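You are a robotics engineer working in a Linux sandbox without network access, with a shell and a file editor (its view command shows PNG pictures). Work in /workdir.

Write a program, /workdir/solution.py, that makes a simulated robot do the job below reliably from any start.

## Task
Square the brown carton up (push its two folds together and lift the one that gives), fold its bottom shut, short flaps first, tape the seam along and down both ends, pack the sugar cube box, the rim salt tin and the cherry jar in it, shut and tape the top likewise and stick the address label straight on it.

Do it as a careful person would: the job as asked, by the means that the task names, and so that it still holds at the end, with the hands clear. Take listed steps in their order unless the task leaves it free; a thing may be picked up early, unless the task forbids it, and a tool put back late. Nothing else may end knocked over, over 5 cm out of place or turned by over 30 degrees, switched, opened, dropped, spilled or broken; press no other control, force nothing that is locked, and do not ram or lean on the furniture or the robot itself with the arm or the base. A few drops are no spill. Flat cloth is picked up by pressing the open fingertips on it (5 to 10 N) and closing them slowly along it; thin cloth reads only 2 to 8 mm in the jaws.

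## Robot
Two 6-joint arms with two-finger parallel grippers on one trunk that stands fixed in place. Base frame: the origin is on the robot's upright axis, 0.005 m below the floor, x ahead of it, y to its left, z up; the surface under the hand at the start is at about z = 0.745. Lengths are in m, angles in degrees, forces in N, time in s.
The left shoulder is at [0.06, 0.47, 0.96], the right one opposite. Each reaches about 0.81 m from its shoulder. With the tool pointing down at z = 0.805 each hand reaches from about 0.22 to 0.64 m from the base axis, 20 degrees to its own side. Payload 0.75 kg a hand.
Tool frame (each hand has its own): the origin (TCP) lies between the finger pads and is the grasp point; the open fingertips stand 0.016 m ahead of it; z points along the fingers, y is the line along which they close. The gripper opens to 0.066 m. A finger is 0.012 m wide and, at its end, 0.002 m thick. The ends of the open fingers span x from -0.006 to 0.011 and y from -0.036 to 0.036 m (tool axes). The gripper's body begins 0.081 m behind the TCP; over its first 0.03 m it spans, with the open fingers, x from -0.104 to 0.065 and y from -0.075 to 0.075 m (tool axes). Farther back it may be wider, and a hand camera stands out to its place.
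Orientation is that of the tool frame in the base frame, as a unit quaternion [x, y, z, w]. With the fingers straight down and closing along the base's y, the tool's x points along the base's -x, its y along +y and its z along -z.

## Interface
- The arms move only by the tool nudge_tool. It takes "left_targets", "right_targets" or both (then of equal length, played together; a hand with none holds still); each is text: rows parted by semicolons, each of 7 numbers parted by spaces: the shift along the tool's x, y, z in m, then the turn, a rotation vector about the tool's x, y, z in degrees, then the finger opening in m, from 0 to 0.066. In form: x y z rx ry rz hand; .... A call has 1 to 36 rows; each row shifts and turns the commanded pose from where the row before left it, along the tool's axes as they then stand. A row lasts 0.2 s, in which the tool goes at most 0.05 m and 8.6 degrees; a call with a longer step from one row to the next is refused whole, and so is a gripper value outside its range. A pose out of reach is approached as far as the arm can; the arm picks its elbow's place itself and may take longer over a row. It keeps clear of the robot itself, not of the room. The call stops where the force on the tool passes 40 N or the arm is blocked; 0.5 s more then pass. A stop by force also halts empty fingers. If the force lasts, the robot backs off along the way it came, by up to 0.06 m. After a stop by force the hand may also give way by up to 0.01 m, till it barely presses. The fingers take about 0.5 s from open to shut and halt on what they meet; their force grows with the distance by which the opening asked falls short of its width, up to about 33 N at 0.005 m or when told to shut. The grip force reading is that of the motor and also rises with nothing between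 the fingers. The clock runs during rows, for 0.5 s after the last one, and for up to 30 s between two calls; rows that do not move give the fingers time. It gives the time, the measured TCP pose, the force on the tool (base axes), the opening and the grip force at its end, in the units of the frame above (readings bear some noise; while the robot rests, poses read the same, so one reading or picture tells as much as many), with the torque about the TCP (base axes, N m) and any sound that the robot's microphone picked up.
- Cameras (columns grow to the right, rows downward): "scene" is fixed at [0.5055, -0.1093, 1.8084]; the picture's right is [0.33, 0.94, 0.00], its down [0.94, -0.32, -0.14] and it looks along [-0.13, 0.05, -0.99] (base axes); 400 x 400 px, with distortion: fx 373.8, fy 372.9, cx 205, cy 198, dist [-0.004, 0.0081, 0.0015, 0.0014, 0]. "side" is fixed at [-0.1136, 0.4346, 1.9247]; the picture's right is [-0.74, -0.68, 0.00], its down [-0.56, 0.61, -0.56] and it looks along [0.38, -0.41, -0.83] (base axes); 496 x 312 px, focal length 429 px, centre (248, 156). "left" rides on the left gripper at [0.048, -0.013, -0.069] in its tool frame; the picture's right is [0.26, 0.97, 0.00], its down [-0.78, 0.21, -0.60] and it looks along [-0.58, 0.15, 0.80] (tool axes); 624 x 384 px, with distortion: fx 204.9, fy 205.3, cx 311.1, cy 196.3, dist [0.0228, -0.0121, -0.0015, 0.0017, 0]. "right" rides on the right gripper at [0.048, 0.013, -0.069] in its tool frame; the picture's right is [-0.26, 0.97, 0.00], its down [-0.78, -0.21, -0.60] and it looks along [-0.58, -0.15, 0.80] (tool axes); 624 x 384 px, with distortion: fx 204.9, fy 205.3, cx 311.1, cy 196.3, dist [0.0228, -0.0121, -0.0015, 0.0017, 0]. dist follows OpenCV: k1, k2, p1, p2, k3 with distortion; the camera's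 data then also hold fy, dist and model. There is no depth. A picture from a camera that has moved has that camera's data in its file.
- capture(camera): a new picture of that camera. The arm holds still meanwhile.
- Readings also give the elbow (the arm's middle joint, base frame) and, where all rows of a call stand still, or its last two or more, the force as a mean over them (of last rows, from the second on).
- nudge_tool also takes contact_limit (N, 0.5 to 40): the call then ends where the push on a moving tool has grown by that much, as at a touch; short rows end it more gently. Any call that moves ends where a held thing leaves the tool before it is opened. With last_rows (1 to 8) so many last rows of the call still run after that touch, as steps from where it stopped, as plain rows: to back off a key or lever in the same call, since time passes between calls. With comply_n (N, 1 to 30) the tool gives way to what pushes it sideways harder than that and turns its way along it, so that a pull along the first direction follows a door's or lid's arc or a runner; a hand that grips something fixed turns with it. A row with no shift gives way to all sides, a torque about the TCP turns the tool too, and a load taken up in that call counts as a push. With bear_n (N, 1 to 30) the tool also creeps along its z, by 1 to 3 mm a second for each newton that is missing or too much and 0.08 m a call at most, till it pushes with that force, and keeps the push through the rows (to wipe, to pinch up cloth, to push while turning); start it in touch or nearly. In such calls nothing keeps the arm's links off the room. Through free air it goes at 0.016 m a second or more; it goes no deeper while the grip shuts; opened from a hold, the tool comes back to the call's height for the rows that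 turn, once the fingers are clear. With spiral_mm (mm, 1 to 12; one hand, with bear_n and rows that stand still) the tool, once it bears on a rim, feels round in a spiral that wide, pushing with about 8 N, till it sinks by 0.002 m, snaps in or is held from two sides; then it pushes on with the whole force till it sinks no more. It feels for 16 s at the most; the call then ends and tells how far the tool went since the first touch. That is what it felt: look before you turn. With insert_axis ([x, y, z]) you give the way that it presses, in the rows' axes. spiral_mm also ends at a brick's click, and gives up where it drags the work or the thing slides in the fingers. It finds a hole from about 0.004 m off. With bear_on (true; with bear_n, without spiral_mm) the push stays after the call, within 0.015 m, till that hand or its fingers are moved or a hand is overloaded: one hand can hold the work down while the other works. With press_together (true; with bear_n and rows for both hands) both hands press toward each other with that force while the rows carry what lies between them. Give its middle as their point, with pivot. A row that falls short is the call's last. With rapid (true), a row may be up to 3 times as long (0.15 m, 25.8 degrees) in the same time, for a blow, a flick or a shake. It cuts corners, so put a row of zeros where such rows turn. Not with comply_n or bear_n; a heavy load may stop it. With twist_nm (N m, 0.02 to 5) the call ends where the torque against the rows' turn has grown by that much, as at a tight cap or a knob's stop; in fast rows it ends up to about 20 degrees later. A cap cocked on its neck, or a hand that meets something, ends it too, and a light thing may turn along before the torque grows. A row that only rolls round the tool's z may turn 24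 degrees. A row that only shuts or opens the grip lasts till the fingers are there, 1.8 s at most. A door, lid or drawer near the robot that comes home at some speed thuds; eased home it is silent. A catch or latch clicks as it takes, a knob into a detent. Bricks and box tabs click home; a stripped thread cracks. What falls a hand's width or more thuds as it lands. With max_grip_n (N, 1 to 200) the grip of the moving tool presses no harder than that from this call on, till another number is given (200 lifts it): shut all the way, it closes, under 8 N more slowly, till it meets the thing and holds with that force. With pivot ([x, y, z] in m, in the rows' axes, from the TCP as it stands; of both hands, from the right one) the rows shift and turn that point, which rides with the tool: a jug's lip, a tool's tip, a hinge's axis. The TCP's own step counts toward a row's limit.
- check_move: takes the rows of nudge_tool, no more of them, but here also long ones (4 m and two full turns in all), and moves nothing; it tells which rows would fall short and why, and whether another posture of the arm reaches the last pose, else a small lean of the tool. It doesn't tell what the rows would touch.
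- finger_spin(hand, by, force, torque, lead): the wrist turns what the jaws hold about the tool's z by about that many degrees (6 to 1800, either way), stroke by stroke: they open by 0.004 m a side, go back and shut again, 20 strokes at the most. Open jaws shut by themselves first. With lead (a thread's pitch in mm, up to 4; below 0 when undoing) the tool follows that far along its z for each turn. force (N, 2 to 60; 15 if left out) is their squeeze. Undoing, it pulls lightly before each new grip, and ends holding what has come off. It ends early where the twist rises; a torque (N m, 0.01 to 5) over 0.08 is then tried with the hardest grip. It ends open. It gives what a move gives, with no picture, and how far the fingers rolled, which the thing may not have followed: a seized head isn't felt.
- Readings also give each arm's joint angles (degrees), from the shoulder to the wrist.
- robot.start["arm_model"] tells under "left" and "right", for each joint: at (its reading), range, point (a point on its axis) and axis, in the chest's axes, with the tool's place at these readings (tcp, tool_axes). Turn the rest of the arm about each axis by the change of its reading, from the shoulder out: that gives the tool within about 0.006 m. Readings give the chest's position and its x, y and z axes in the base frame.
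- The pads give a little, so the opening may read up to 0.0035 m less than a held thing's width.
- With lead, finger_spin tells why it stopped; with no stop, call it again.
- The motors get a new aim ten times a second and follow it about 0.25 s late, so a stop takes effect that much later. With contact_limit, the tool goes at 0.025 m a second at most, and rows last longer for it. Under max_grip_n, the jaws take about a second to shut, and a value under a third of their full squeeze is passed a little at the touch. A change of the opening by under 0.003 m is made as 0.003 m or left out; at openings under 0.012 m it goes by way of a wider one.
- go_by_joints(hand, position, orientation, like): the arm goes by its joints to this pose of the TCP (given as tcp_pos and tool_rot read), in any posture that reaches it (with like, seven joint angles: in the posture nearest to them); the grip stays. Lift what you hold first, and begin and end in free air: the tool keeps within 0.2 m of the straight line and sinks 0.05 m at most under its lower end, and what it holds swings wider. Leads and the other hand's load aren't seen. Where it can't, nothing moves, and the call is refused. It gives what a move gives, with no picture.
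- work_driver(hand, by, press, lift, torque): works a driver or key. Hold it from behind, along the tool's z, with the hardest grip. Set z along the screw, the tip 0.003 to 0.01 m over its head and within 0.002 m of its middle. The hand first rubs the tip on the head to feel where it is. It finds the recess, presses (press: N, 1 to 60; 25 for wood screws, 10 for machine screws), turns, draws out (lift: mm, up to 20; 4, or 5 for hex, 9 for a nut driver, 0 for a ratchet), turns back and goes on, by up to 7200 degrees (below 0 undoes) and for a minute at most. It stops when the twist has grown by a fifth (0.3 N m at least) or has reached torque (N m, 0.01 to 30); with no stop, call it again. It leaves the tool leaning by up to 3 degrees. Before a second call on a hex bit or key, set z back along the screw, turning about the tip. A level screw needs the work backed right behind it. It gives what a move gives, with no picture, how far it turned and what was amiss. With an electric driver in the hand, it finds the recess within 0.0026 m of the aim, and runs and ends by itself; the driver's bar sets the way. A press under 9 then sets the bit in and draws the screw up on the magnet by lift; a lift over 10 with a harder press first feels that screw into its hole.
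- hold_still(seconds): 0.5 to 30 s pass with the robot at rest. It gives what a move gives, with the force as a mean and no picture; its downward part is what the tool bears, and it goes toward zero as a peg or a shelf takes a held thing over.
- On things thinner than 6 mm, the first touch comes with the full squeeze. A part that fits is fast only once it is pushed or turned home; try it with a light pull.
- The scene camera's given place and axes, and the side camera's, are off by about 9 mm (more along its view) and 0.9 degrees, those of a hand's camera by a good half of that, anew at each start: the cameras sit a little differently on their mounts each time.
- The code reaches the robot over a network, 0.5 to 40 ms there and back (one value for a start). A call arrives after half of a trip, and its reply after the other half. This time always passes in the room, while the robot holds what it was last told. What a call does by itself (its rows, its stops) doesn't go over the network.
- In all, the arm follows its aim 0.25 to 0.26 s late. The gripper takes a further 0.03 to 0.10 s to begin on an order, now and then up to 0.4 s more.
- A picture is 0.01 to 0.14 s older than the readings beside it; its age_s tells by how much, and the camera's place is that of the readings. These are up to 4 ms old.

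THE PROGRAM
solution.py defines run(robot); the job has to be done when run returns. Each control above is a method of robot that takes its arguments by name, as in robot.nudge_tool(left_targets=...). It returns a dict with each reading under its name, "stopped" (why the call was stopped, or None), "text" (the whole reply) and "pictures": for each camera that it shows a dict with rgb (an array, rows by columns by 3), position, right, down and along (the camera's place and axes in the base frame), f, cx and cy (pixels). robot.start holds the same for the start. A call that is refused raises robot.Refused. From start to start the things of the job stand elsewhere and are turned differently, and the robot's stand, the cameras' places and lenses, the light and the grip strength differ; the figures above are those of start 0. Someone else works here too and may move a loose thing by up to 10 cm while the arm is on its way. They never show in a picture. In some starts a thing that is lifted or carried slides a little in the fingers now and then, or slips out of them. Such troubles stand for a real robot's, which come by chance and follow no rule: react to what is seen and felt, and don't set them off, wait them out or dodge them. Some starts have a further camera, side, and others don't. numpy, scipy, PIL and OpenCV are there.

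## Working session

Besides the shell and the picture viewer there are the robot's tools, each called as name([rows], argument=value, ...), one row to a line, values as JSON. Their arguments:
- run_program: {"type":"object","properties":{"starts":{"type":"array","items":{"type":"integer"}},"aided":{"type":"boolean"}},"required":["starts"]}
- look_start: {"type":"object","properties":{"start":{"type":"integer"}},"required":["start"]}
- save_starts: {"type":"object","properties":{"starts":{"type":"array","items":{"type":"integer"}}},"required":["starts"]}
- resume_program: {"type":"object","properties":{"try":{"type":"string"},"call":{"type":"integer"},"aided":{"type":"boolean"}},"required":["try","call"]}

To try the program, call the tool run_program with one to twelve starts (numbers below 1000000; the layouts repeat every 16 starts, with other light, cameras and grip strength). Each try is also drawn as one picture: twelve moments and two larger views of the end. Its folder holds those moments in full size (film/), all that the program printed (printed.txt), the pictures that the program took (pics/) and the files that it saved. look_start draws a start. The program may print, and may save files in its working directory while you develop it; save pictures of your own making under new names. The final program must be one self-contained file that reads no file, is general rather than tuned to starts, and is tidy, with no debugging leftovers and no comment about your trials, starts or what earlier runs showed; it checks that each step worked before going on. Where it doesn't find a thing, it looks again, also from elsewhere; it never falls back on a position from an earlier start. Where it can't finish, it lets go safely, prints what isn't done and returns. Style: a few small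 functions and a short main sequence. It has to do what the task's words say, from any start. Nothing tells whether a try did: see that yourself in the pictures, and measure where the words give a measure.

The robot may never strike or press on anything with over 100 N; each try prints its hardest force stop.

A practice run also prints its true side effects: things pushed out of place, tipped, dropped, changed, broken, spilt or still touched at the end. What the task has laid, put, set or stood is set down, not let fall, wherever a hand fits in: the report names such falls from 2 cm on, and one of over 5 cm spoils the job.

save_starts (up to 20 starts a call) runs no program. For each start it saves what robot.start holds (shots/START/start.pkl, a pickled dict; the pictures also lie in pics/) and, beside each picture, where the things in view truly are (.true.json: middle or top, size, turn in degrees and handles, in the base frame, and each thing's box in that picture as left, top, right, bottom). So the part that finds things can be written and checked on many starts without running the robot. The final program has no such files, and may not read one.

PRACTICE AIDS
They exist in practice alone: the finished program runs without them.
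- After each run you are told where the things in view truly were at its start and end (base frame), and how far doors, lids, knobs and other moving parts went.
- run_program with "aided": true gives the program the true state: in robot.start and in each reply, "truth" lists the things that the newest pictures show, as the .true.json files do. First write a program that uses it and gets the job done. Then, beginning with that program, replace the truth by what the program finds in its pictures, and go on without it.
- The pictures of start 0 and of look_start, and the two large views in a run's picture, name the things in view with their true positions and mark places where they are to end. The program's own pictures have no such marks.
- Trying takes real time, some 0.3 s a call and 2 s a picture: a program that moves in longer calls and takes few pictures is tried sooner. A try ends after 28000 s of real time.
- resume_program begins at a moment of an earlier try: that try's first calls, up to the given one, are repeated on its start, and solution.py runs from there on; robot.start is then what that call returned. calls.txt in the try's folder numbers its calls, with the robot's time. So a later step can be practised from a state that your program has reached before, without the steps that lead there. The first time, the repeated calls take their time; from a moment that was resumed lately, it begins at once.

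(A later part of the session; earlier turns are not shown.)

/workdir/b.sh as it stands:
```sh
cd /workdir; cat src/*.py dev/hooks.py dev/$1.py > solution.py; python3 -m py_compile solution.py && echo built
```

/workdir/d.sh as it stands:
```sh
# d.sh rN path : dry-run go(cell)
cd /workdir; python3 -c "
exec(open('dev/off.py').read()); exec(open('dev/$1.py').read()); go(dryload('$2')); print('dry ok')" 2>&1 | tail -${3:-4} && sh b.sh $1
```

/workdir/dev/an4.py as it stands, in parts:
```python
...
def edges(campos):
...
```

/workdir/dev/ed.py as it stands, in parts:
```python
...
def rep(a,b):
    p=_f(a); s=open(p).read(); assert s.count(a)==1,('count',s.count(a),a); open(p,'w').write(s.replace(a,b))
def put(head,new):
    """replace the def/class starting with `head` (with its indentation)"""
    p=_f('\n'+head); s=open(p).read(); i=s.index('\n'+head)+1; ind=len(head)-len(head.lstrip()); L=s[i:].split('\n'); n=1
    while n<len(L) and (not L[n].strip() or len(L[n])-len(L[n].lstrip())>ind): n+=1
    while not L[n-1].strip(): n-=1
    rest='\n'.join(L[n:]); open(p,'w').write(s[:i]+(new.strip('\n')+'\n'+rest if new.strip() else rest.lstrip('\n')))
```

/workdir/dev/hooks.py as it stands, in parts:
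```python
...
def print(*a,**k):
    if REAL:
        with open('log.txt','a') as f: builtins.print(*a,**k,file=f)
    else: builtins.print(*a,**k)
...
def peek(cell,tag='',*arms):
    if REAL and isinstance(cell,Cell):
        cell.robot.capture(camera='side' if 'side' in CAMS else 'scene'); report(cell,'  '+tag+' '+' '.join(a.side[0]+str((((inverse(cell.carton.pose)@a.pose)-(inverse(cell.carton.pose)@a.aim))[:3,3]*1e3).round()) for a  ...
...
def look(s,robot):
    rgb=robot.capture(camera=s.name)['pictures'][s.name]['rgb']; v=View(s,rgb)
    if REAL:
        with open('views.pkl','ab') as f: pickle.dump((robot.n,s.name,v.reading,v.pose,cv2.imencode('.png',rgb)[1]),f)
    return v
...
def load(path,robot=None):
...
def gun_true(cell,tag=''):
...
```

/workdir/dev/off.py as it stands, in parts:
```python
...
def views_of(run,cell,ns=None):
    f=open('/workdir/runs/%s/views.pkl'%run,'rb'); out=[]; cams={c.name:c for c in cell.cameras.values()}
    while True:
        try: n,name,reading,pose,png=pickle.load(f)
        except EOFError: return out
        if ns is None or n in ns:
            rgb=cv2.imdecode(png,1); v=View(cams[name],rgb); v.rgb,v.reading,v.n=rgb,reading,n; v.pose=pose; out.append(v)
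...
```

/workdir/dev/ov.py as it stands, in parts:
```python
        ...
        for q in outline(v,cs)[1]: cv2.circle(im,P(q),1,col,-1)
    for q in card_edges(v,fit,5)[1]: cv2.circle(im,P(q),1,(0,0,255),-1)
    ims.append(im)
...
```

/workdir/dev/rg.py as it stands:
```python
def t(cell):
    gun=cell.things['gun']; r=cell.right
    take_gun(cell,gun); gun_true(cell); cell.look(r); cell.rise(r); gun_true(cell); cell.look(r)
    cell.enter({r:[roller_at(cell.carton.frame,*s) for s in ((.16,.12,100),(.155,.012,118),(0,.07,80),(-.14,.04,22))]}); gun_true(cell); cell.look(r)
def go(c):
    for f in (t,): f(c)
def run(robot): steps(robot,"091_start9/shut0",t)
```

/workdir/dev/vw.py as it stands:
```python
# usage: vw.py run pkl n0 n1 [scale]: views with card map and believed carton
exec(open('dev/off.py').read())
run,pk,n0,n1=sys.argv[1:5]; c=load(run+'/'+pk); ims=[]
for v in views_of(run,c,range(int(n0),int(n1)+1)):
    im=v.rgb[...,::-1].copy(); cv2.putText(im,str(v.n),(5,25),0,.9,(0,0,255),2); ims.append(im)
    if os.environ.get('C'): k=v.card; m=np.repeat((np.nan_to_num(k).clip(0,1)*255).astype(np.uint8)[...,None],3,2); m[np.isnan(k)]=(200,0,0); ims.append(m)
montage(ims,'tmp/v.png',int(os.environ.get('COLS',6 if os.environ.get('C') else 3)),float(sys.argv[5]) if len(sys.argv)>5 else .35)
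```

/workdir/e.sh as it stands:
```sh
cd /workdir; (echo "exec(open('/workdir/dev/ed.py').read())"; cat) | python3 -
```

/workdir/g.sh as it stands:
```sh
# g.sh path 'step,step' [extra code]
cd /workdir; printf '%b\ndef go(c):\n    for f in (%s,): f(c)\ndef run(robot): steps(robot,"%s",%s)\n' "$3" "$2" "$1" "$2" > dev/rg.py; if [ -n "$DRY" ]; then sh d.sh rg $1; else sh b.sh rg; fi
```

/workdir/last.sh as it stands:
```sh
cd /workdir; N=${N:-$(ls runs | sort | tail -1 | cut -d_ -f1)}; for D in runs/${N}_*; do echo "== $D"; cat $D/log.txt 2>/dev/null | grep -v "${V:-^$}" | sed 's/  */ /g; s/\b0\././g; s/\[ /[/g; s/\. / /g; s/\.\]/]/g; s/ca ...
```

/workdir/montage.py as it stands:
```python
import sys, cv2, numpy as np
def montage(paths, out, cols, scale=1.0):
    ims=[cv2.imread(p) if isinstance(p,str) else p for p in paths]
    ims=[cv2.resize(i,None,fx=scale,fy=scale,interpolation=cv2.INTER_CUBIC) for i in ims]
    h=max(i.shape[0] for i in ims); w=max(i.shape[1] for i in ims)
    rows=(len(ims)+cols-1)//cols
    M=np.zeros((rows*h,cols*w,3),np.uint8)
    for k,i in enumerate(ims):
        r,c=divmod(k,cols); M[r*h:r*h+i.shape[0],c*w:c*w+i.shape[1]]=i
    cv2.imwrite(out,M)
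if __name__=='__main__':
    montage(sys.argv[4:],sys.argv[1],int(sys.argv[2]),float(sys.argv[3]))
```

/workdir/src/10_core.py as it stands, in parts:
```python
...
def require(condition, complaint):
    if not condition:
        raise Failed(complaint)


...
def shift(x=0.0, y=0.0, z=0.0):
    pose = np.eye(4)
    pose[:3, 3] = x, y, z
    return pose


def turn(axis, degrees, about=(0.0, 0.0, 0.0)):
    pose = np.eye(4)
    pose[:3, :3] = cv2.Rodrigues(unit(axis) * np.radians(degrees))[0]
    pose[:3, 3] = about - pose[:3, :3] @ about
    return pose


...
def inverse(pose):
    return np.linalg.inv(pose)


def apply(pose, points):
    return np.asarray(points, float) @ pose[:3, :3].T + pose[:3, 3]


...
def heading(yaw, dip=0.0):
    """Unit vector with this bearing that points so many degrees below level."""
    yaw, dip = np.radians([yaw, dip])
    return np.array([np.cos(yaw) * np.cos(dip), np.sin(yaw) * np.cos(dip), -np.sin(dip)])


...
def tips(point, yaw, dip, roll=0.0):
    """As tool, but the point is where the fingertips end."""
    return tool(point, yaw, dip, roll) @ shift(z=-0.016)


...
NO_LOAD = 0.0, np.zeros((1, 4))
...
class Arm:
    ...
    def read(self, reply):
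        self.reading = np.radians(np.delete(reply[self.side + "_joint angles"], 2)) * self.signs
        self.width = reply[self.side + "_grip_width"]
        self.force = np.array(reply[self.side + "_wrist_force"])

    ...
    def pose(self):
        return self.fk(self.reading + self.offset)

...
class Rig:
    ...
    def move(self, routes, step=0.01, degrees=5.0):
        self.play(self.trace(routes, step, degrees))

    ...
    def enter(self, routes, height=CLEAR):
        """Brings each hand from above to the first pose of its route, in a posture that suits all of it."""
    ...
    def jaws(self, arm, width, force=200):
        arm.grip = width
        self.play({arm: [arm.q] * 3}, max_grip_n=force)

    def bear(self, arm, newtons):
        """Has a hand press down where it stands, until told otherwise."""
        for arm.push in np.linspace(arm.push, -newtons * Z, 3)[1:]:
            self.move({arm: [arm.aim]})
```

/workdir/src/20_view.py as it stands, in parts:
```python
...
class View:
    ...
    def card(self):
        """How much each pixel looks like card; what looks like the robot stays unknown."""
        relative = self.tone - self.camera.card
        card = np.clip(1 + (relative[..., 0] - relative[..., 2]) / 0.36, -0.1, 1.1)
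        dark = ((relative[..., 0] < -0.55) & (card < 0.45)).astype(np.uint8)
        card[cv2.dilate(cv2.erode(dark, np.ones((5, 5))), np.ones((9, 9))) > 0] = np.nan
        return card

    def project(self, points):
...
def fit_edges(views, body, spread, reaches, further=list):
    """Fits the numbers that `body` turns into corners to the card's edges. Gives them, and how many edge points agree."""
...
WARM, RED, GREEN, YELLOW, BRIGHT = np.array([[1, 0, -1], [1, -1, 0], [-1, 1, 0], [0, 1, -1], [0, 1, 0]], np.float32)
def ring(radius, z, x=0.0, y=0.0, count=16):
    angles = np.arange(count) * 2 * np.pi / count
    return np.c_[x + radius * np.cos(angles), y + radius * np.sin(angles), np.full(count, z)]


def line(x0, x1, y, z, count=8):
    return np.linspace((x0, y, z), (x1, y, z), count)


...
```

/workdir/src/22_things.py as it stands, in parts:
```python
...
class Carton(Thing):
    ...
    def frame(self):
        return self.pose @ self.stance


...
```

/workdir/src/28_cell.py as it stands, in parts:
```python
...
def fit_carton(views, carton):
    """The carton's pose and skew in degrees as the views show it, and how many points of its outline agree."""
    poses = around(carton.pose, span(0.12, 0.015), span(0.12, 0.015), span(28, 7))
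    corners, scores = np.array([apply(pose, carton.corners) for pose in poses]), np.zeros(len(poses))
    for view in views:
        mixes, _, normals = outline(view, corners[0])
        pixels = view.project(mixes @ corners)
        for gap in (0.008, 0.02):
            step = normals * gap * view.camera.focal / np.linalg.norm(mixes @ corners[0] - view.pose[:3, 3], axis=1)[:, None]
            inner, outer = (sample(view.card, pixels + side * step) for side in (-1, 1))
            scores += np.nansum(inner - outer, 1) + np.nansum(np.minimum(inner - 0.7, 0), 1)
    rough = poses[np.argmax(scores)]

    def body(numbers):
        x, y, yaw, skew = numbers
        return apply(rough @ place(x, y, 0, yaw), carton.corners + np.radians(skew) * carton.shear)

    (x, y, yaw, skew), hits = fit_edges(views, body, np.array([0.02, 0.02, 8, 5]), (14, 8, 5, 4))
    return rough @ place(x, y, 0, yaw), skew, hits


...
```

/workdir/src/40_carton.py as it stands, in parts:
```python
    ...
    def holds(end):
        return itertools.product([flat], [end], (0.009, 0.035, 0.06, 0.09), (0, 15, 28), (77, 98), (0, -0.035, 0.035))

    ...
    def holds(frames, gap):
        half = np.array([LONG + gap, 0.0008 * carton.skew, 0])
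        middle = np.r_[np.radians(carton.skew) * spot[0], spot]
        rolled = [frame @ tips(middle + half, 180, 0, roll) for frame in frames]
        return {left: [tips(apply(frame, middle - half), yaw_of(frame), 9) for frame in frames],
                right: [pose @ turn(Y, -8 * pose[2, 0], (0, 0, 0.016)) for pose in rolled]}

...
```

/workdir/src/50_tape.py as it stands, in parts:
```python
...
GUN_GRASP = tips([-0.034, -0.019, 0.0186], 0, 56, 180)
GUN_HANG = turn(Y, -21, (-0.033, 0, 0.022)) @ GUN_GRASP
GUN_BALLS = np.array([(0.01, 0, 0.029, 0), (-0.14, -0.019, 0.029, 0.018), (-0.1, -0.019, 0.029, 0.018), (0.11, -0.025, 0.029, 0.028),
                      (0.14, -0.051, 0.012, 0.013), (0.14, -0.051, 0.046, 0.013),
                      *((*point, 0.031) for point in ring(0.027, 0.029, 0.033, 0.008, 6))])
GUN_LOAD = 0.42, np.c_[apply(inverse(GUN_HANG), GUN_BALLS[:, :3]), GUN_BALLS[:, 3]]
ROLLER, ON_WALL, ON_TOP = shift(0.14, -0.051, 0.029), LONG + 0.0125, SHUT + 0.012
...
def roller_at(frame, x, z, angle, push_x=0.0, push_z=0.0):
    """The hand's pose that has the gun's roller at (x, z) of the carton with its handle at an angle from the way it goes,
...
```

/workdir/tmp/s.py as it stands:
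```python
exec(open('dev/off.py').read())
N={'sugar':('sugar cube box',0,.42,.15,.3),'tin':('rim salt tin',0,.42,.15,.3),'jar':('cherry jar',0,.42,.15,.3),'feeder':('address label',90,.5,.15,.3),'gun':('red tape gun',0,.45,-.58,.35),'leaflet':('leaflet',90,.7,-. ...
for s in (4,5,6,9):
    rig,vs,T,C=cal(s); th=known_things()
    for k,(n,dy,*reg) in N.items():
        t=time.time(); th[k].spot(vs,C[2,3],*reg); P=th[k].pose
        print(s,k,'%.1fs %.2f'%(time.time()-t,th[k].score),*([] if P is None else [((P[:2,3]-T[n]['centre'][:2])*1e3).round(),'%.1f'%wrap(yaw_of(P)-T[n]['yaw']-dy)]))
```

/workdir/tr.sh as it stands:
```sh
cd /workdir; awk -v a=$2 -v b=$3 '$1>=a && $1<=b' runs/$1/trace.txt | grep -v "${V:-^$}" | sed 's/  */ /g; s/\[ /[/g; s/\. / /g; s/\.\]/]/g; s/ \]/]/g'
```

View /workdir/tmp/v.png

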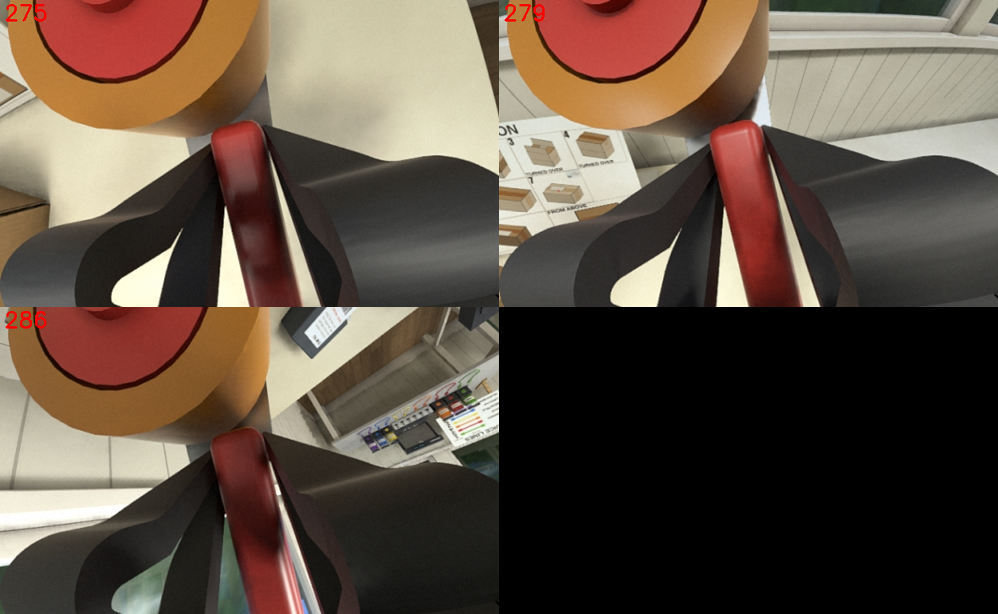

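```bash
cd /workdir && cat > tmp/h.py <<'E'
exec(open('dev/off.py').read())
c=load('092_start9/t286'); vs=views_of('092_start9',c); print([(v.n,v.camera.name) for v in vs])
vs=[v for v in vs if v.n>=275]; ims=[]
for v in vs[:1]:
    hand=v.pose@inverse(v.camera.seat); G=hand@inverse(GUN_GRASP)@shift(-.005,-.003,.005)
    im=cv2.resize(v.rgb[...,::-1],None,fx=2,fy=2)
    for r in (.038,.055):
        for q in v.project(apply(G,ring(r,.054,.036,.008,40))): cv2.circle(im,tuple((q*2+.5).round().astype(int)),2,(255,0,0),-1)
    for q in v.project(apply(G,np.r_[line(-.14,-.02,-.008,.045,20),line(-.14,-.02,-.03,.045,20)])): cv2.circle(im,tuple((q*2+.5).round().astype(int)),2,(0,255,0),-1)
    cv2.imwrite('tmp/v.png',im)
for v in vs:
    print(v.rgb[90:110,140].T); print(((v.tone@RED)[90:110,140]).round(2)); print(((v.tone@(RED-YELLOW))[90:110,140]).round(2))
E
python3 tmp/h.py
```

```text
[(269, 'right'), (275, 'right'), (279, 'right'), (286, 'right')]
[[193 192 192 193 193 193 185 157 106  80  76  73  63  77 133 176 186 186 188 187]
 [ 65  63  62  64  65  66  65  55  26  17  23  25  20  32  83 120 125 126 126 126]
 [ 61  58  56  60  61  61  61  51  18   8  11  10   1   5  40  63  60  58  58  59]]
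[1.03 1.04 1.05 1.04 1.03 1.01 0.99 1.02 1.14 1.21 1.08 0.99 0.9  0.67 0.46 0.39 0.38 0.38 0.38 0.38]
[ 0.95  0.97  0.97  0.97  0.96  0.94  0.92  0.92  0.92  0.8   0.56  0.28 -0.14 -0.28 -0.24 -0.26 -0.3  -0.34 -0.35 -0.34]
[[199 200 197 196 199 198 191 152  83  54  53  53  49  74 137 184 194 194 195 197]
 [ 79  80  77  77  81  82  85  66  22  10  17  18  15  36  93 132 137 136 137 139]
 [ 70  72  70  68  71  73  76  58  13   0   3   2   0   6  47  75  74  71  72  74]]
[0.88 0.88 0.88 0.88 0.86 0.83 0.8  0.83 0.99 1.14 1.03 0.93 0.81 0.57 0.39 0.34 0.33 0.34 0.34 0.34]
[ 0.78  0.78  0.78  0.77  0.75  0.72  0.69  0.69  0.72  0.49  0.07 -0.16 -0.35 -0.33 -0.25 -0.23 -0.25 -0.27 -0.28 -0.27]
[[144 145 144 144 144 143 137 106  63  47  47  48  46  62 108 140 142 138 137 139]
 [ 55  56  56  55  56  57  58  40  13   7  10  11  10  26  69  96  97  92  91  93]
 [ 46  49  49  48  49  48  50  34   7   1   5   5   0   5  37  54  50  44  42  44]]
[0.9  0.9  0.9  0.89 0.88 0.86 0.85 0.91 1.12 1.29 1.22 1.15 1.   0.67 0.45 0.38 0.37 0.38 0.38 0.38]
[ 0.76  0.77  0.77  0.76  0.75  0.72  0.71  0.75  0.86  0.86  0.78  0.62  0.18 -0.1  -0.15 -0.18 -0.24 -0.28 -0.3  -0.3 ]
```

View /workdir/tmp/v.png

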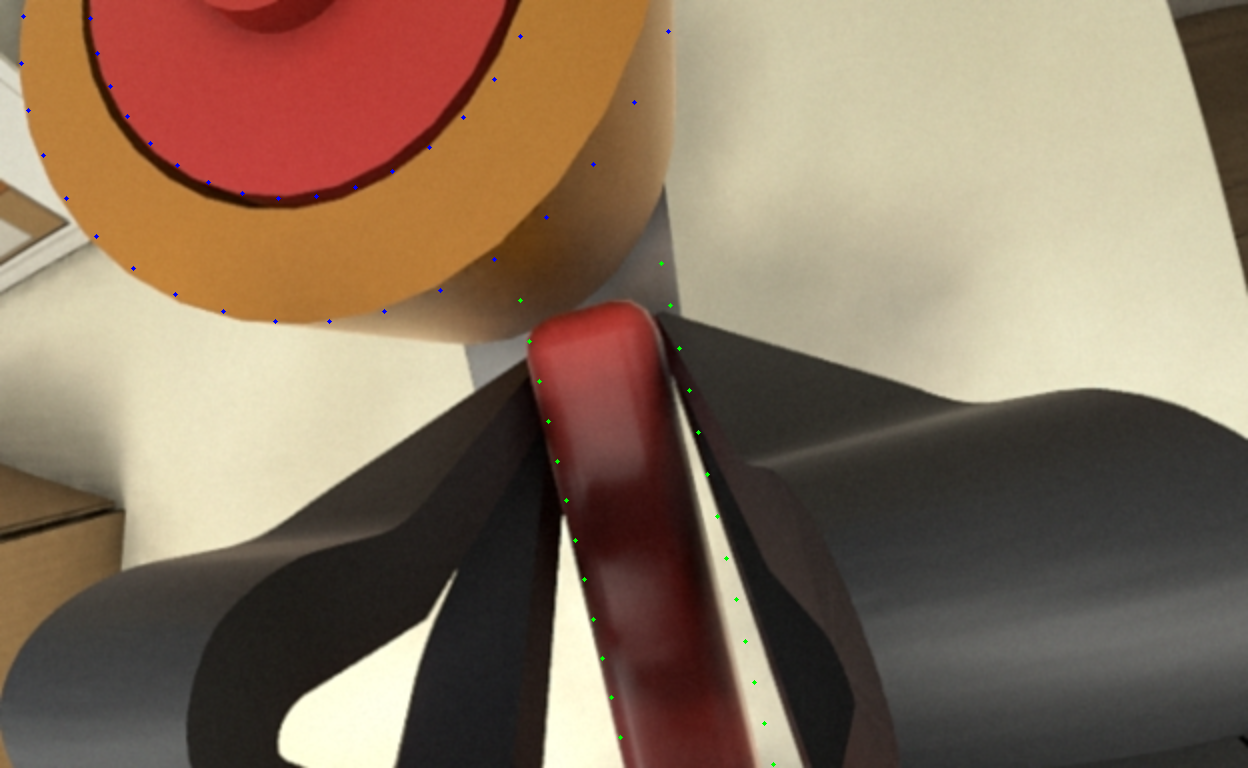

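```bash
cd /workdir && cat > tmp/h.py <<'E'
exec(open('dev/off.py').read())
c=load('092_start9/t286'); vs=[v for v in views_of('092_start9',c) if v.n>=269]
print(c.cameras[c.right].seat)
for r,z in ((.038,.053),(.037,.053),(.036,.053)):
  for v in vs[1:]:
    hand=v.pose@inverse(v.camera.seat); G=hand@inverse(GUN_GRASP)
    v.card=np.clip((v.tone@RED-.35)/.5,-.1,1.1)
    def pose(n): return shift(*n[:3])@turn(Y,n[3],(.036,0,.053))@turn(X,n[4],(0,.008,.053))
    body=lambda n:apply(G@pose(n),ring(r*1.0036,z,.036,.008,16))
    def outline(view,corners):
        px=view.project(corners); t=(np.roll(px,-1,0)-np.roll(px,1,0))[:,::-1]*(1,-1); t*=(np.sign(np.sum(t*(px-view.project(corners.mean(0))),1))/np.linalg.norm(t,axis=1))[:,None]
        return np.eye(len(corners)),px,t
    body=lambda n:apply(G@pose(n),ring(r,z,.036,.008,120))
    for sp in (.01,3):
        n,h=fit_edges([v],body,np.array([.02,.02,.02,20,sp]),(36,24,14,8,5,4)); print(r,v.n,(n[:3]*1e3).round(1),n[3:].round(1),h,end=' | ')
    print()
E
python3 tmp/h.py
```

```text
[[-0.26  -0.779 -0.571  0.046]
 [ 0.965 -0.214 -0.148  0.013]
 [-0.007 -0.59   0.807 -0.064]
 [ 0.     0.     0.     1.   ]]
0.038 275 [-4.5  0.9  4.2] [-0.1  0. ] 51 | 0.038 275 [-4.1  1.5  3.5] [0.1 0.5] 51 | 
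0.038 279 [-3.9  1.2  3.9] [-0.8 -0. ] 49 | 0.038 279 [-4.2  0.7  4.5] [-0.9 -0.4] 49 | 
0.038 286 [-4.5  0.9  4.2] [0.1 0. ] 51 | 0.038 286 [-4.5  0.8  4.3] [ 0. -0.] 51 | 
0.037 275 [-6.4 -0.1  5.6] [-0.1  0. ] 51 | 0.037 275 [-5.9  0.6  4.8] [0.1 0.5] 51 | 
0.037 279 [-5.8  0.1  5.4] [-0.7 -0. ] 49 | 0.037 279 [-6.  -0.1  5.6] [-0.8 -0.2] 49 | 
0.037 286 [-6.4 -0.2  5.6] [ 0.1 -0. ] 51 | 0.037 286 [-6.4 -0.3  5.7] [ 0.  -0.1] 51 | 
0.036 275 [-8.2 -1.2  7. ] [-0.2  0. ] 51 | 0.036 275 [-8.  -0.8  6.6] [-0.1  0.3] 51 | 
0.036 279 [-7.7 -1.   6.7] [-0.7 -0. ] 49 | 0.036 279 [-8.  -1.3  7.1] [-0.8 -0.3] 49 | 
0.036 286 [-8.3 -1.3  7. ] [ 0.1 -0. ] 51 | 0.036 286 [-8.2 -1.1  6.8] [0.1 0.1] 51 | 
```

```bash
cd /workdir && sh tr.sh 091_start9 262 300; N=091 sh last.sh | tail -14; cat dev/ed.py; grep -n "heard" -r runs/091_start9/printed.txt | head -3
```

```text
264 rise r[225 -323 1158] e[2.1 0.2 -1.7] f[2 4 -6] w44.8
266 swing r[345 -629 1153] e[4.7 0.4 -6.8] f[-2 0 5] w44.8
267 enter r[350 -635 917] e[2.1 1 -3.3] f[-7 7 2] w44.8
270 take_gun r[378 -642 767] e[3 -0 -3.1] f[-6 3 8] w44.8
271 jaws r[379 -642 767] e[4.5 0 -3.2] f[-7 4 7] w21.8
272 take_gun r[378 -640 856] e[3.2 1.6 -4.1] f[3 0 -12] w21.8
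273 rise r[368 -633 1159] e[2.8 1.3 -1.1] f[8 2 -10] w21.8
275 swing r[575 -314 1178] e[1.4 1.5 0] f[-20 -3 -15] w21.8
276 enter r[574 -314 1178] e[1.1 1.5 -0.1] f[-19 -2 -16] w21.8
277 run_tape r[599 -332 1031] e[2.8 0.8 -9.9] f[33 0 2] w21.8
278 bear l[323 -135 953] e[-1.3 -1.9 2.8] f[-4 4 16] w65.9 r[598 -332 1032] e[2.1 0.8 -9.1] f[34 -1 1] w21.8
279 bear l[323 -135 953] e[-1.2 -1.8 2.8] f[1 -4 24] w65.9 r[598 -332 1032] e[2.5 0.8 -9] f[33 0 1] w21.8
281 run_tape r[444 -216 1125] e[2.4 0.4 -0] f[15 7 5] w21.8
283 bear l[323 -135 953] e[-1 -1.7 2.8] f[1 -4 17] w65.9
284 bear l[324 -135 954] e[-0.7 -2.1 3.3] f[-1 0 7] w65.9
285 run_tape l[404 -101 961] e[-2.1 -3 12.5] f[2 -3 11] w0.0
286 bear l[404 -100 953] e[-1.6 -2.6 4.2] f[1 -5 15] w0.0
287 bear l[404 -100 952] e[-1.7 -2.3 3] f[0 0 26] w0.0
290 run_tape r[166 -5 991] e[1.4 1.5 -2.1] f[-2 1 2] w21.8
293 run_tape r[191 -24 1170] e[0.7 0.9 -3.2] f[0 -16 -15] w21.8
294 bear l[404 -100 950] e[-1.8 -1.9 1.2] f[-2 3 16] w0.0
295 bear l[404 -100 951] e[-2.2 -2.5 2.4] f[5 -8 4] w0.0
296 run_tape l[407 -97 998] e[1.5 1.3 -0.8] f[-2 2 -8] w0.0
298 rise l[404 -92 1159] e[1.2 2 -1.1] f[6 -7 -2] w0.0
299 rise r[191 -25 1170] e[0.7 0.5 -3.4] f[0 -17 -15] w21.8
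#291 near l[- -2 1] r[ 2 -2] err [30 39 ] yaw -15.3 roll 0 tilt -.0 th 91 fl 90 90 86 90 | 0 ? -1 1
#297 cut err [27 32 ] yaw -12.9 roll 0 tilt .0 th 90 fl 87 87 52 56 | 0 ? ? 0
#316 LOC (.437 -.171 -49) moved (.028 .034 -12) skew -1 hits [145] err [-1 -3 ] yaw -.3 roll 0 tilt .0 th 90 fl 87 87 52 52 | 0 ? 0 ?
SAVED shut_and_tape316 @ 316 t 566 real 288
 plan work_on_the_carton 3s room 15 [(.380 -.255 -72)]
 plan slide 0s room 15 [(.437 -.171 -49) (.380 -.255 -72) 15]
#329 gap .0000 roll 0 th 90 l[-125 2 28] f19 r[134 -29 23 134 37 23] f28 lag 5
#331 carried roll 0 th 90 l[-126 3 27] f22 r[133 -34 24 133 32 24] f17 lag 5
#341 LOC (.385 -.253 -72) moved (-.000 .005 -0) skew -0 hits [150] err [ -4 ] yaw .3 roll 0 tilt -.0 th 90 fl 87 87 52 51 | 0 0 1 ?
 plan roll_over 0s room 12 [(.385 -.253 -72) (.385 -.253 -72) [0 -.027] 180 .02]
#355 gap -.0010 roll 0 th 90 l[-126 2 -28] f30 r[126 -28 -31 126 38 -31] f24 lag 6
#358 carried roll 168 th 90 l[-126 -1 -18] f26 r[125 -39 -17 125 25 -3] f15 lag 9
#368 LOC (.434 -.252 -73) moved (.013 .048 -1) skew -6 hits [62, 60] err [-9 -17 40] yaw .3 roll 145 tilt -.0 th 90 fl 87 87 54 51 | 0 0 0 0
SAVED turn_upright368 @ 368 t 665 real 401
import glob
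def _f(key):
    h=[p for p in sorted(glob.glob('/workdir/src/*.py'))+['/workdir/dev/hooks.py','/workdir/dev/off.py'] if key in open(p).read()]
    assert h,('missing',key); return h[0]
def rep(a,b):
    p=_f(a); s=open(p).read(); assert s.count(a)==1,('count',s.count(a),a); open(p,'w').write(s.replace(a,b))
def put(head,new):
    """replace the def/class starting with `head` (with its indentation)"""
    p=_f('\n'+head); s=open(p).read(); i=s.index('\n'+head)+1; ind=len(head)-len(head.lstrip()); L=s[i:].split('\n'); n=1
    while n<len(L) and (not L[n].strip() or len(L[n])-len(L[n].lstrip())>ind): n+=1
    while not L[n-1].strip(): n-=1
    rest='\n'.join(L[n:]); open(p,'w').write(s[:i]+(new.strip('\n')+'\n'+rest if new.strip() else rest.lstrip('\n')))
```

```bash
cd /workdir && cat > dev/jt.py <<'E'
import pickle,sys,numpy as np
np.set_printoptions(precision=1,suppress=True,linewidth=200)
f=open('/workdir/runs/%s/joints.pkl'%sys.argv[1],'rb')
while True:
    try: L=pickle.load(f)
    except EOFError: break
    for n,s,g,r,d,F,o,m,p in L:
        if int(sys.argv[2])<=n<=int(sys.argv[3]) and (len(sys.argv)<5 or s[0]==sys.argv[4]): print(n,s[0],np.degrees(g).round(),'err',np.degrees(r-g),'drift',d.round(),F.round())
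E
python3 dev/jt.py 091_start9 266 293 r
```

```text
266 r [-39. -43. 131.  35.  28. 124.] err [ 1.1  0.9  0.5 -0.5 -1.2  0.9] drift [-1.  1.  1.  1. -1.  1.] [-2.  0.  5.]
267 r [-39. -13. 140.  35.  28. 124.] err [ 0.5  0.6  0.3  0.9 -1.1 -0.5] drift [-1.  1. -1.  1. -1.  1.] [-7.  7.  2.]
270 r [-36.  20. 141. 135.  20.  23.] err [ 0.6  0.9 -0.6  1.7 -0.2 -1.3] drift [ 1.  1. -1.  1.  1. -1.] [-6.  3.  8.]
271 r [-36.  20. 141. 135.  20.  23.] err [ 0.5  1.1 -0.8  0.9  0.2 -1. ] drift [ 1.  1. -1.  1.  1. -1.] [-7.  4.  7.]
272 r [-36.   1. 140.  61.  16.  99.] err [ 0.6  1.1 -0.2  2.6 -0.4 -2.6] drift [ 1. -1. -1. -1.  1.  1.] [  3.  -0. -12.]
273 r [-36. -40. 135.  61.  16.  99.] err [ 0.2  0.5 -0.1  1.6  0.3 -2.1] drift [ 1. -1. -1. -1.  1.  1.] [  8.   2. -10.]
275 r [  6.  34.  23.  31. 102. -31.] err [ 0.2  0.7 -1.3 -0.   0.2  0.1] drift [ 1.  1. -1. -1.  1. -1.] [-20.  -3. -15.]
276 r [  6.  34.  23.  31. 102. -31.] err [ 0.2  0.7 -1.3 -0.   0.3  0.1] drift [ 1.  1. -1. -1.  1. -1.] [-19.  -2. -16.]
277 r [  0.  37.  48.  43.  92. -41.] err [ 0.1  1.4 -0.6 -0.2  0.  -0.2] drift [ 1. -1.  1. -1. -1. -1.] [33. -0.  2.]
281 r [ 32.  -3.  89.   4.  59. -25.] err [-0.1  0.2 -0.  -0.1 -0.6 -0.1] drift [ 1. -1.  1. -1. -1.  1.] [15.  7.  5.]
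290 r [101.  34.  85. -75.  96.  44.] err [-0.2  0.5 -0.4 -0.1 -0.   0.5] drift [-1.  1.  1.  1. -1.  1.] [-2.  1.  2.]
293 r [ 86.   6.  69. -30.  82.  27.] err [-0.1 -0.1  0.9 -0.  -0.9  0.3] drift [ 1.  1. -1.  1.  1. -1.] [  0. -16. -15.]
```

```bash
cd /workdir && sed -i 's/view\.card/view.figure/g; s/card_edges/figure_edges/g' src/*.py && sed -i 's/v\.card/v.figure/g' dev/vw.py && sh e.sh <<'E'
rep('''    def card(self):
        """How much each pixel looks like card; what looks like the robot stays unknown."""''','''    def figure(self):
        """How much each pixel looks like what is sought: card, unless set otherwise. What looks like the robot stays unknown."""''')
rep('''"""Where the card ends in a picture''','''"""Where the figure ends in a picture''')
rep("to the card's edges. Gives","to the figure's edges. Gives")
rep('''    for a, b in zip(ring, np.roll(ring, 1)):
        for share in np.linspace(0.05, 0.95, int(np.linalg.norm(corners[a] - corners[b]) / 0.012)):''','''    lengths = np.linalg.norm(corners[ring] - corners[np.roll(ring, 1)], axis=1)
    for a, b, count in zip(ring, np.roll(ring, 1), lengths // min(0.012, 0.9 * lengths.max())):
        for share in np.linspace(0.05, 0.95, int(count)):''')
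rep('''GUN_HANG = turn(Y, -21, (-0.033, 0, 0.022)) @ GUN_GRASP
''','''GUN_PADS, GUN_HUB = (-0.033, 0, 0.022), ring(0.038, 0.053, 0.036, 0.008, 100)
''')
rep('''GUN_LOAD = 0.42, np.c_[apply(inverse(GUN_HANG), GUN_BALLS[:, :3]), GUN_BALLS[:, 3]]
''','')
put("def take_gun(",'''
def hold_gun(arm, seat):
    """Notes that a hand holds the tape gun at a pose in the tool's frame."""
    arm.held, arm.load = seat, (0.42, np.c_[apply(seat, GUN_BALLS[:, :3]), GUN_BALLS[:, 3]])


def check_gun(rig):
    """Measures how the tape gun has slid and swung in the fingers, by the outline of its roll's red hub."""
    right = rig.right
    rig.holds(right, 0.015, 0.028, "tape gun")
    for view in rig.look(right):
        view.figure = np.clip((view.tone - view.camera.card) @ RED / 0.5, 0, 1.1)
        fits = []
        for rough in (-10, 0, 10, 20):
            def seat(numbers):
                return inverse(GUN_GRASP) @ shift(*numbers[:3]) @ turn(Y, rough + numbers[3], GUN_PADS)

            numbers, hits = fit_edges([view], lambda trial: apply(right.pose @ seat(trial), GUN_HUB),
                                      np.array([0.01, 0.004, 0.01, 10]), (36, 24, 14, 8, 5, 4))
            fits.append((hits, seat(numbers * (1, 0, 1, 1))))
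        hits, seat = max(fits, key=lambda fit: fit[0])
        require(hits > 20, "the tape gun has slipped in the fingers")
        hold_gun(right, seat)
        gun_true(rig, "hits %d" % hits)


def take_gun(rig, gun):
    """Lifts the tape gun by its handle, close to the roll."""
    right = rig.right
    right.grip = 0.045
    rig.enter({right: [gun.pose @ shift(-0.03, 0, 0.15) @ GUN_GRASP, gun.pose @ GUN_GRASP]})
    rig.confirm(right, gun)
    rig.move({right: [gun.pose @ shift(z=0.07) @ GUN_GRASP, gun.pose @ GUN_GRASP]})
    rig.jaws(right, 0)
    rig.holds(right, 0.015, 0.028, gun.name)
    hold_gun(right, inverse(GUN_GRASP))
    rig.move({right: [gun.pose @ shift(z=0.09) @ GUN_GRASP]}, step=0.008)
    check_gun(rig)
''')
rep("def roller_at(frame, x, z,","def roller_at(frame, seat, x, z,")
rep("roller @ inverse(ROLLER) @ GUN_HANG,","roller @ inverse(seat @ ROLLER),")
put("def run_tape(",'''
def run_tape(rig, frame, angle, aside):
    """Rolls tape up the far end wall, along the seam and down the near one, and cuts it, while the left hand holds the carton."""
    left, right = rig.arms
    onto = [(0.16, 0.12, 100), (0.155, 0.012, angle), (ON_WALL, 0.012, angle)]
    up = [(ON_WALL, 0.012, angle, -4.5), (ON_WALL, 0.048, angle, -4.5), (ON_WALL, ON_TOP, angle - 8, -3),
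          (0.095, ON_TOP, 84, 0, -7), (0.06, ON_TOP, 80, 0, -7)]
    along = [(-0.122, ON_TOP, 80, 0, -7), (-0.122, ON_TOP, 78), (-0.13, ON_TOP, 45), (-0.141, 0.064, 25), (-0.142, 0.04, 22),
             (-ON_WALL, 0.04, 22, 4.5), (-ON_WALL, 0.015, 22, 4.5)]
    cut = [(-0.142, 0.015, 40), (-0.15, 0, 65), (-0.165, -0.015, 75)]

    def route(stages):
        return [roller_at(frame, right.held, *stage) for stage in stages]

    rig.enter({right: route(onto + up + along + cut)})
    check_gun(rig)
    rig.move({right: route(onto)})
    rig.bear(left, 18)
    rig.move({right: route(up)}, step=0.005, degrees=2.5)
    peek(rig, "far", left, right)
    gun_true(rig)
    rig.bear(left, 0)
    left.grip, beside = 0.0, frame @ tips([-0.03, 0.066, 0.06], -35, 32, -30)
    rig.move({left: [shift(z=0.025) @ left.aim, shift(z=0.02) @ beside, beside]})
    rig.bear(left, 22)
    rig.move({right: route(along)}, step=0.005, degrees=2.5)
    peek(rig, "near", left, right)
    gun_true(rig)
    away = frame @ shift(*-0.075 * heading(-aside)) @ inverse(frame) @ route(cut)[-1]
    rig.move({right: [*route(cut), away, shift(z=0.12) @ away]}, step=0.006, degrees=3)
    rig.bear(left, 0)
    rig.move({left: [shift(z=0.05) @ beside]})
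    peek(rig, "cut")
    check_gun(rig)
''')
rep("        rig.right.load = GUN_LOAD\n","        hold_gun(rig.right, inverse(GUN_GRASP))\n")
rep('''    def confirm(self, arm, thing):
        pass
''','''    def look(self, *arms):
        return []

    def confirm(self, arm, thing):
        pass
''')
rep("        self.load = NO_LOAD\n        self.grip","        self.held, self.load = None, NO_LOAD\n        self.grip")
rep('''    print('#%d gun'%r.n,tag,(a*1e3).round(),''','''    S=GUN_GRASP@cell.right.held; print('#%d gun'%r.n,tag,'believed',(apply(S,(0,0,.029))*1e3).round(),'%.1f'%np.degrees(np.arcsin(S[2,0])),'true',(a*1e3).round(),''')
E
DRY=1 sh g.sh 091_start9/shut0 'tape,turn_upright'
```

```text
run_tape 0s [(0.394 -0.181 -37) 118 50] ; work_on_the_carton 7s [(0.360 -0.230 -72)] joint=13; slide 0s [(0.394 -0.181 -37) (0.360 -0.230 -72) 15] ; roll_over 0s [(0.360 -0.230 -72) (0.360 -0.230 -72) [0 -0.027] 180 0.02] box/r15=12; dry ok
built
```

resume_program(try="091_start9", call=263, aided=true)

```text
start 9: the program ran to its end; ended at 527 s after 47 calls; force stops 1, the hardest at 40 N; side effects: gift gun is still touched; picture: runs/093_start9/film.png
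truly, at the start (base frame, m): brown carton middle [0.25, -0.17, 0.741], turned -92.0 degrees; sugar cube box middle [0.351, 0.035, 0.756], turned -36.0 degrees; brown carton inside top [0.201, -0.169, 0.828], turned -92.0 degrees; rim salt tin middle [0.323, 0.247, 0.756], turned 69.0 degrees; cherry jar middle [0.349, 0.159, 0.769], turned 45.0 degrees; address label middle [0.489, 0.055, 0.814], turned -91.0 degrees; label feeder middle [0.515, 0.055, 0.777], turned -91.0 degrees; brown carton left top flap middle [0.346, -0.138, 0.748], turned to 0.0 degrees (shut 90.0, open 0.0); brown carton left wall middle [0.251, -0.135, 0.748], turned to 2.0 degrees (shut 90.0, open 0.0); brown carton front top flap middle [0.349, -0.173, 0.741], turned to 0.0 degrees (shut 90.0, open 0.0); brown carton left bottom flap middle [0.156, -0.133, 0.748], turned to 0.0 degrees (shut 90.0, open 0.0); brown carton back top flap middle [0.344, -0.343, 0.751], turned to 0.0 degrees (shut 90.0, open 0.0); brown carton back wall middle [0.245, -0.34, 0.751], turned to 178.0 degrees (shut 90.0, open 0.0); brown carton front bottom flap middle [0.151, -0.168, 0.741], turned to 0.0 degrees (shut 90.0, open 0.0); brown carton back bottom flap middle [0.147, -0.337, 0.751], turned to 0.0 degrees (shut 90.0, open 0.0)
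truly, at the end (base frame, m): brown carton middle [0.341, -0.256, 0.881], turned -37.0 degrees; sugar cube box middle [0.351, 0.035, 0.756], turned -36.0 degrees; brown carton inside top [0.392, -0.187, 0.93], turned -37.0 degrees; rim salt tin middle [0.323, 0.247, 0.756], turned 69.0 degrees; cherry jar middle [0.349, 0.159, 0.769], turned 45.0 degrees; address label middle [0.489, 0.055, 0.814], turned -91.0 degrees; red tape gun middle [0.259, -0.015, 1.14], turned -54.0 degrees; brown carton back bottom flap middle [0.414, -0.148, 0.936], turned to 90.3 degrees (shut 90.0, open 0.0); brown carton left bottom flap middle [0.328, -0.137, 0.932], turned to 90.0 degrees (shut 90.0, open 0.0); brown carton back wall middle [0.44, -0.114, 0.881], turned to 88.3 degrees (shut 90.0, open 0.0); brown carton front bottom flap middle [0.366, -0.222, 0.936], turned to 90.2 degrees (shut 90.0, open 0.0); brown carton right bottom flap middle [0.453, -0.233, 0.932], turned to 90.0 degrees (shut 90.0, open 0.0); brown carton left wall middle [0.292, -0.112, 0.881], turned to 91.7 degrees (shut 90.0, open 0.0); brown carton right wall middle [0.488, -0.258, 0.881], turned to 91.7 degrees (shut 90.0, open 0.0); brown carton back top flap middle [0.44, -0.114, 0.782], turned to 0.9 degrees (shut 90.0, open 0.0); brown carton left top flap middle [0.292, -0.112, 0.786], turned to 0.0 degrees (shut 90.0, open 0.0)
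truly, parts that move: brown carton left top flap turns from 90 (shut) to 0 (open) degrees: 0 at the start, 0 to 0 on the way, 0 at the end; brown carton left wall turns from 90 (shut) to 0 (open) degrees: 2 at the start, 2 to 91.7 on the way, 91.7 at the end; brown carton front top flap turns from 90 (shut) to 0 (open) degrees: 0 at the start, 0 to 2.9 on the way, 2.8 at the end; brown carton left bottom flap turns from 90 (shut) to 0 (open) degrees: 0 at the start, 0 to 90 on the way, 90 at the end; brown carton back top flap turns from 90 (shut) to 0 (open) degrees: 0 at the start, -0.5 to 0.9 on the way, 0.9 at the end; brown carton back wall turns from 90 (shut) to 0 (open) degrees: 178 at the start, 88.3 to 178 on the way, 88.3 at the end; brown carton front bottom flap turns from 90 (shut) to 0 (open) degrees: 0 at the start, 0 to 90.3 on the way, 90.2 at the end; brown carton back bottom flap turns from 90 (shut) to 0 (open) degrees: 0 at the start, 0 to 90.3 on the way, 90.3 at the end
```

```bash
cd /workdir && sh last.sh
```

```text
== runs/093_start9
 spot gun .95 (.421 -.632 -12) [2 -] -1
#275 gun hits 43 believed [-4 - 33] .2 true [-6 -2 34] in -.2 out .4 w 21.8
 plan run_tape 0s room 15 [(.394 -.181 -37) 118 50]
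#281 gun hits 43 believed [-4 - 33] .0 true [-5 -3 34] in -.0 out -.0 w 21.8
#287 far l[- -3 3] r[5 -1 9] err [-1 -7 ] yaw .5 roll 0 tilt -.0 th 92 fl 90 90 90 90 | 0 ? 2 0 285:rip,
#288 gun believed [-4 - 33] .0 true [-10 4 34] in 11.8 out 1.2 w 25.2
#297 near l[1 1 3] r[-6 -3 -1] err [-1 -6 ] yaw .6 roll -0 tilt .1 th 92 fl 90 90 90 90 | 0 ? ? 0 294:rip, 295:rip 296:rip
#298 gun believed [-4 - 33] .0 true [-4 -3 36] in -4.7 out 1.2 w 22.2
#304 cut err [-1 -5 ] yaw .5 roll -0 tilt .0 th 92 fl 90 90 90 90 | 0 ? ? 0 300:snap
#307 gun hits 39 believed [-2 - 36] 5.1 true [-3 -4 38] in -2.5 out 5.4 w 21.8
 #308 nudge_tool stopped in row 6 (left hand): the force on the tool passed its limit at 40 N (the readings are from after the stop); the commanded pose is now the measured one 
FAILED a move was cut short ['tape', 'rise', 'play', 'play']
#310 err [-1 -5 ] yaw .5 roll -0 tilt .0 th 92 fl 90 90 90 90 | 0 ? ? 0
SAVED fail @ 310 t 527 real 181
```

```bash
cd /workdir && cat dev/sv.py; ls runs/093_start9/pics | tail -8; python3 dev/sv.py 093_start9 4 2 120 20 400 260
```

```text
# sv.py RUN n [scale] [x0 y0 x1 y1]: last n side pictures (or list a,b,c)
import sys,glob,cv2; sys.path.insert(0,'/workdir')
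from montage import montage
d=glob.glob('/workdir/runs/%s*'%sys.argv[1])[0]; fs=sorted(glob.glob(d+'/pics/*_side.png'),key=lambda f:int(f.split('/')[-1].split('_')[0])) or sorted(glob.glob(d+'/pics/*_scene.png'))
a=sys.argv[2]; fs=[fs[int(i)] for i in a.split(',') if i] if ',' in a else fs[-int(a):]
s=float(sys.argv[3]) if len(sys.argv)>3 else 2; b=list(map(int,sys.argv[4:8])) or [170,50,370,230]
montage([cv2.imread(f)[b[1]:b[3],b[0]:b[2]] for f in fs],'/workdir/tmp/v.png',min(len(fs),3),s)
360_side.json
360_side.png
362_right.json
362_right.png
363_side.json
363_side.png
366_side.json
366_side.png
```

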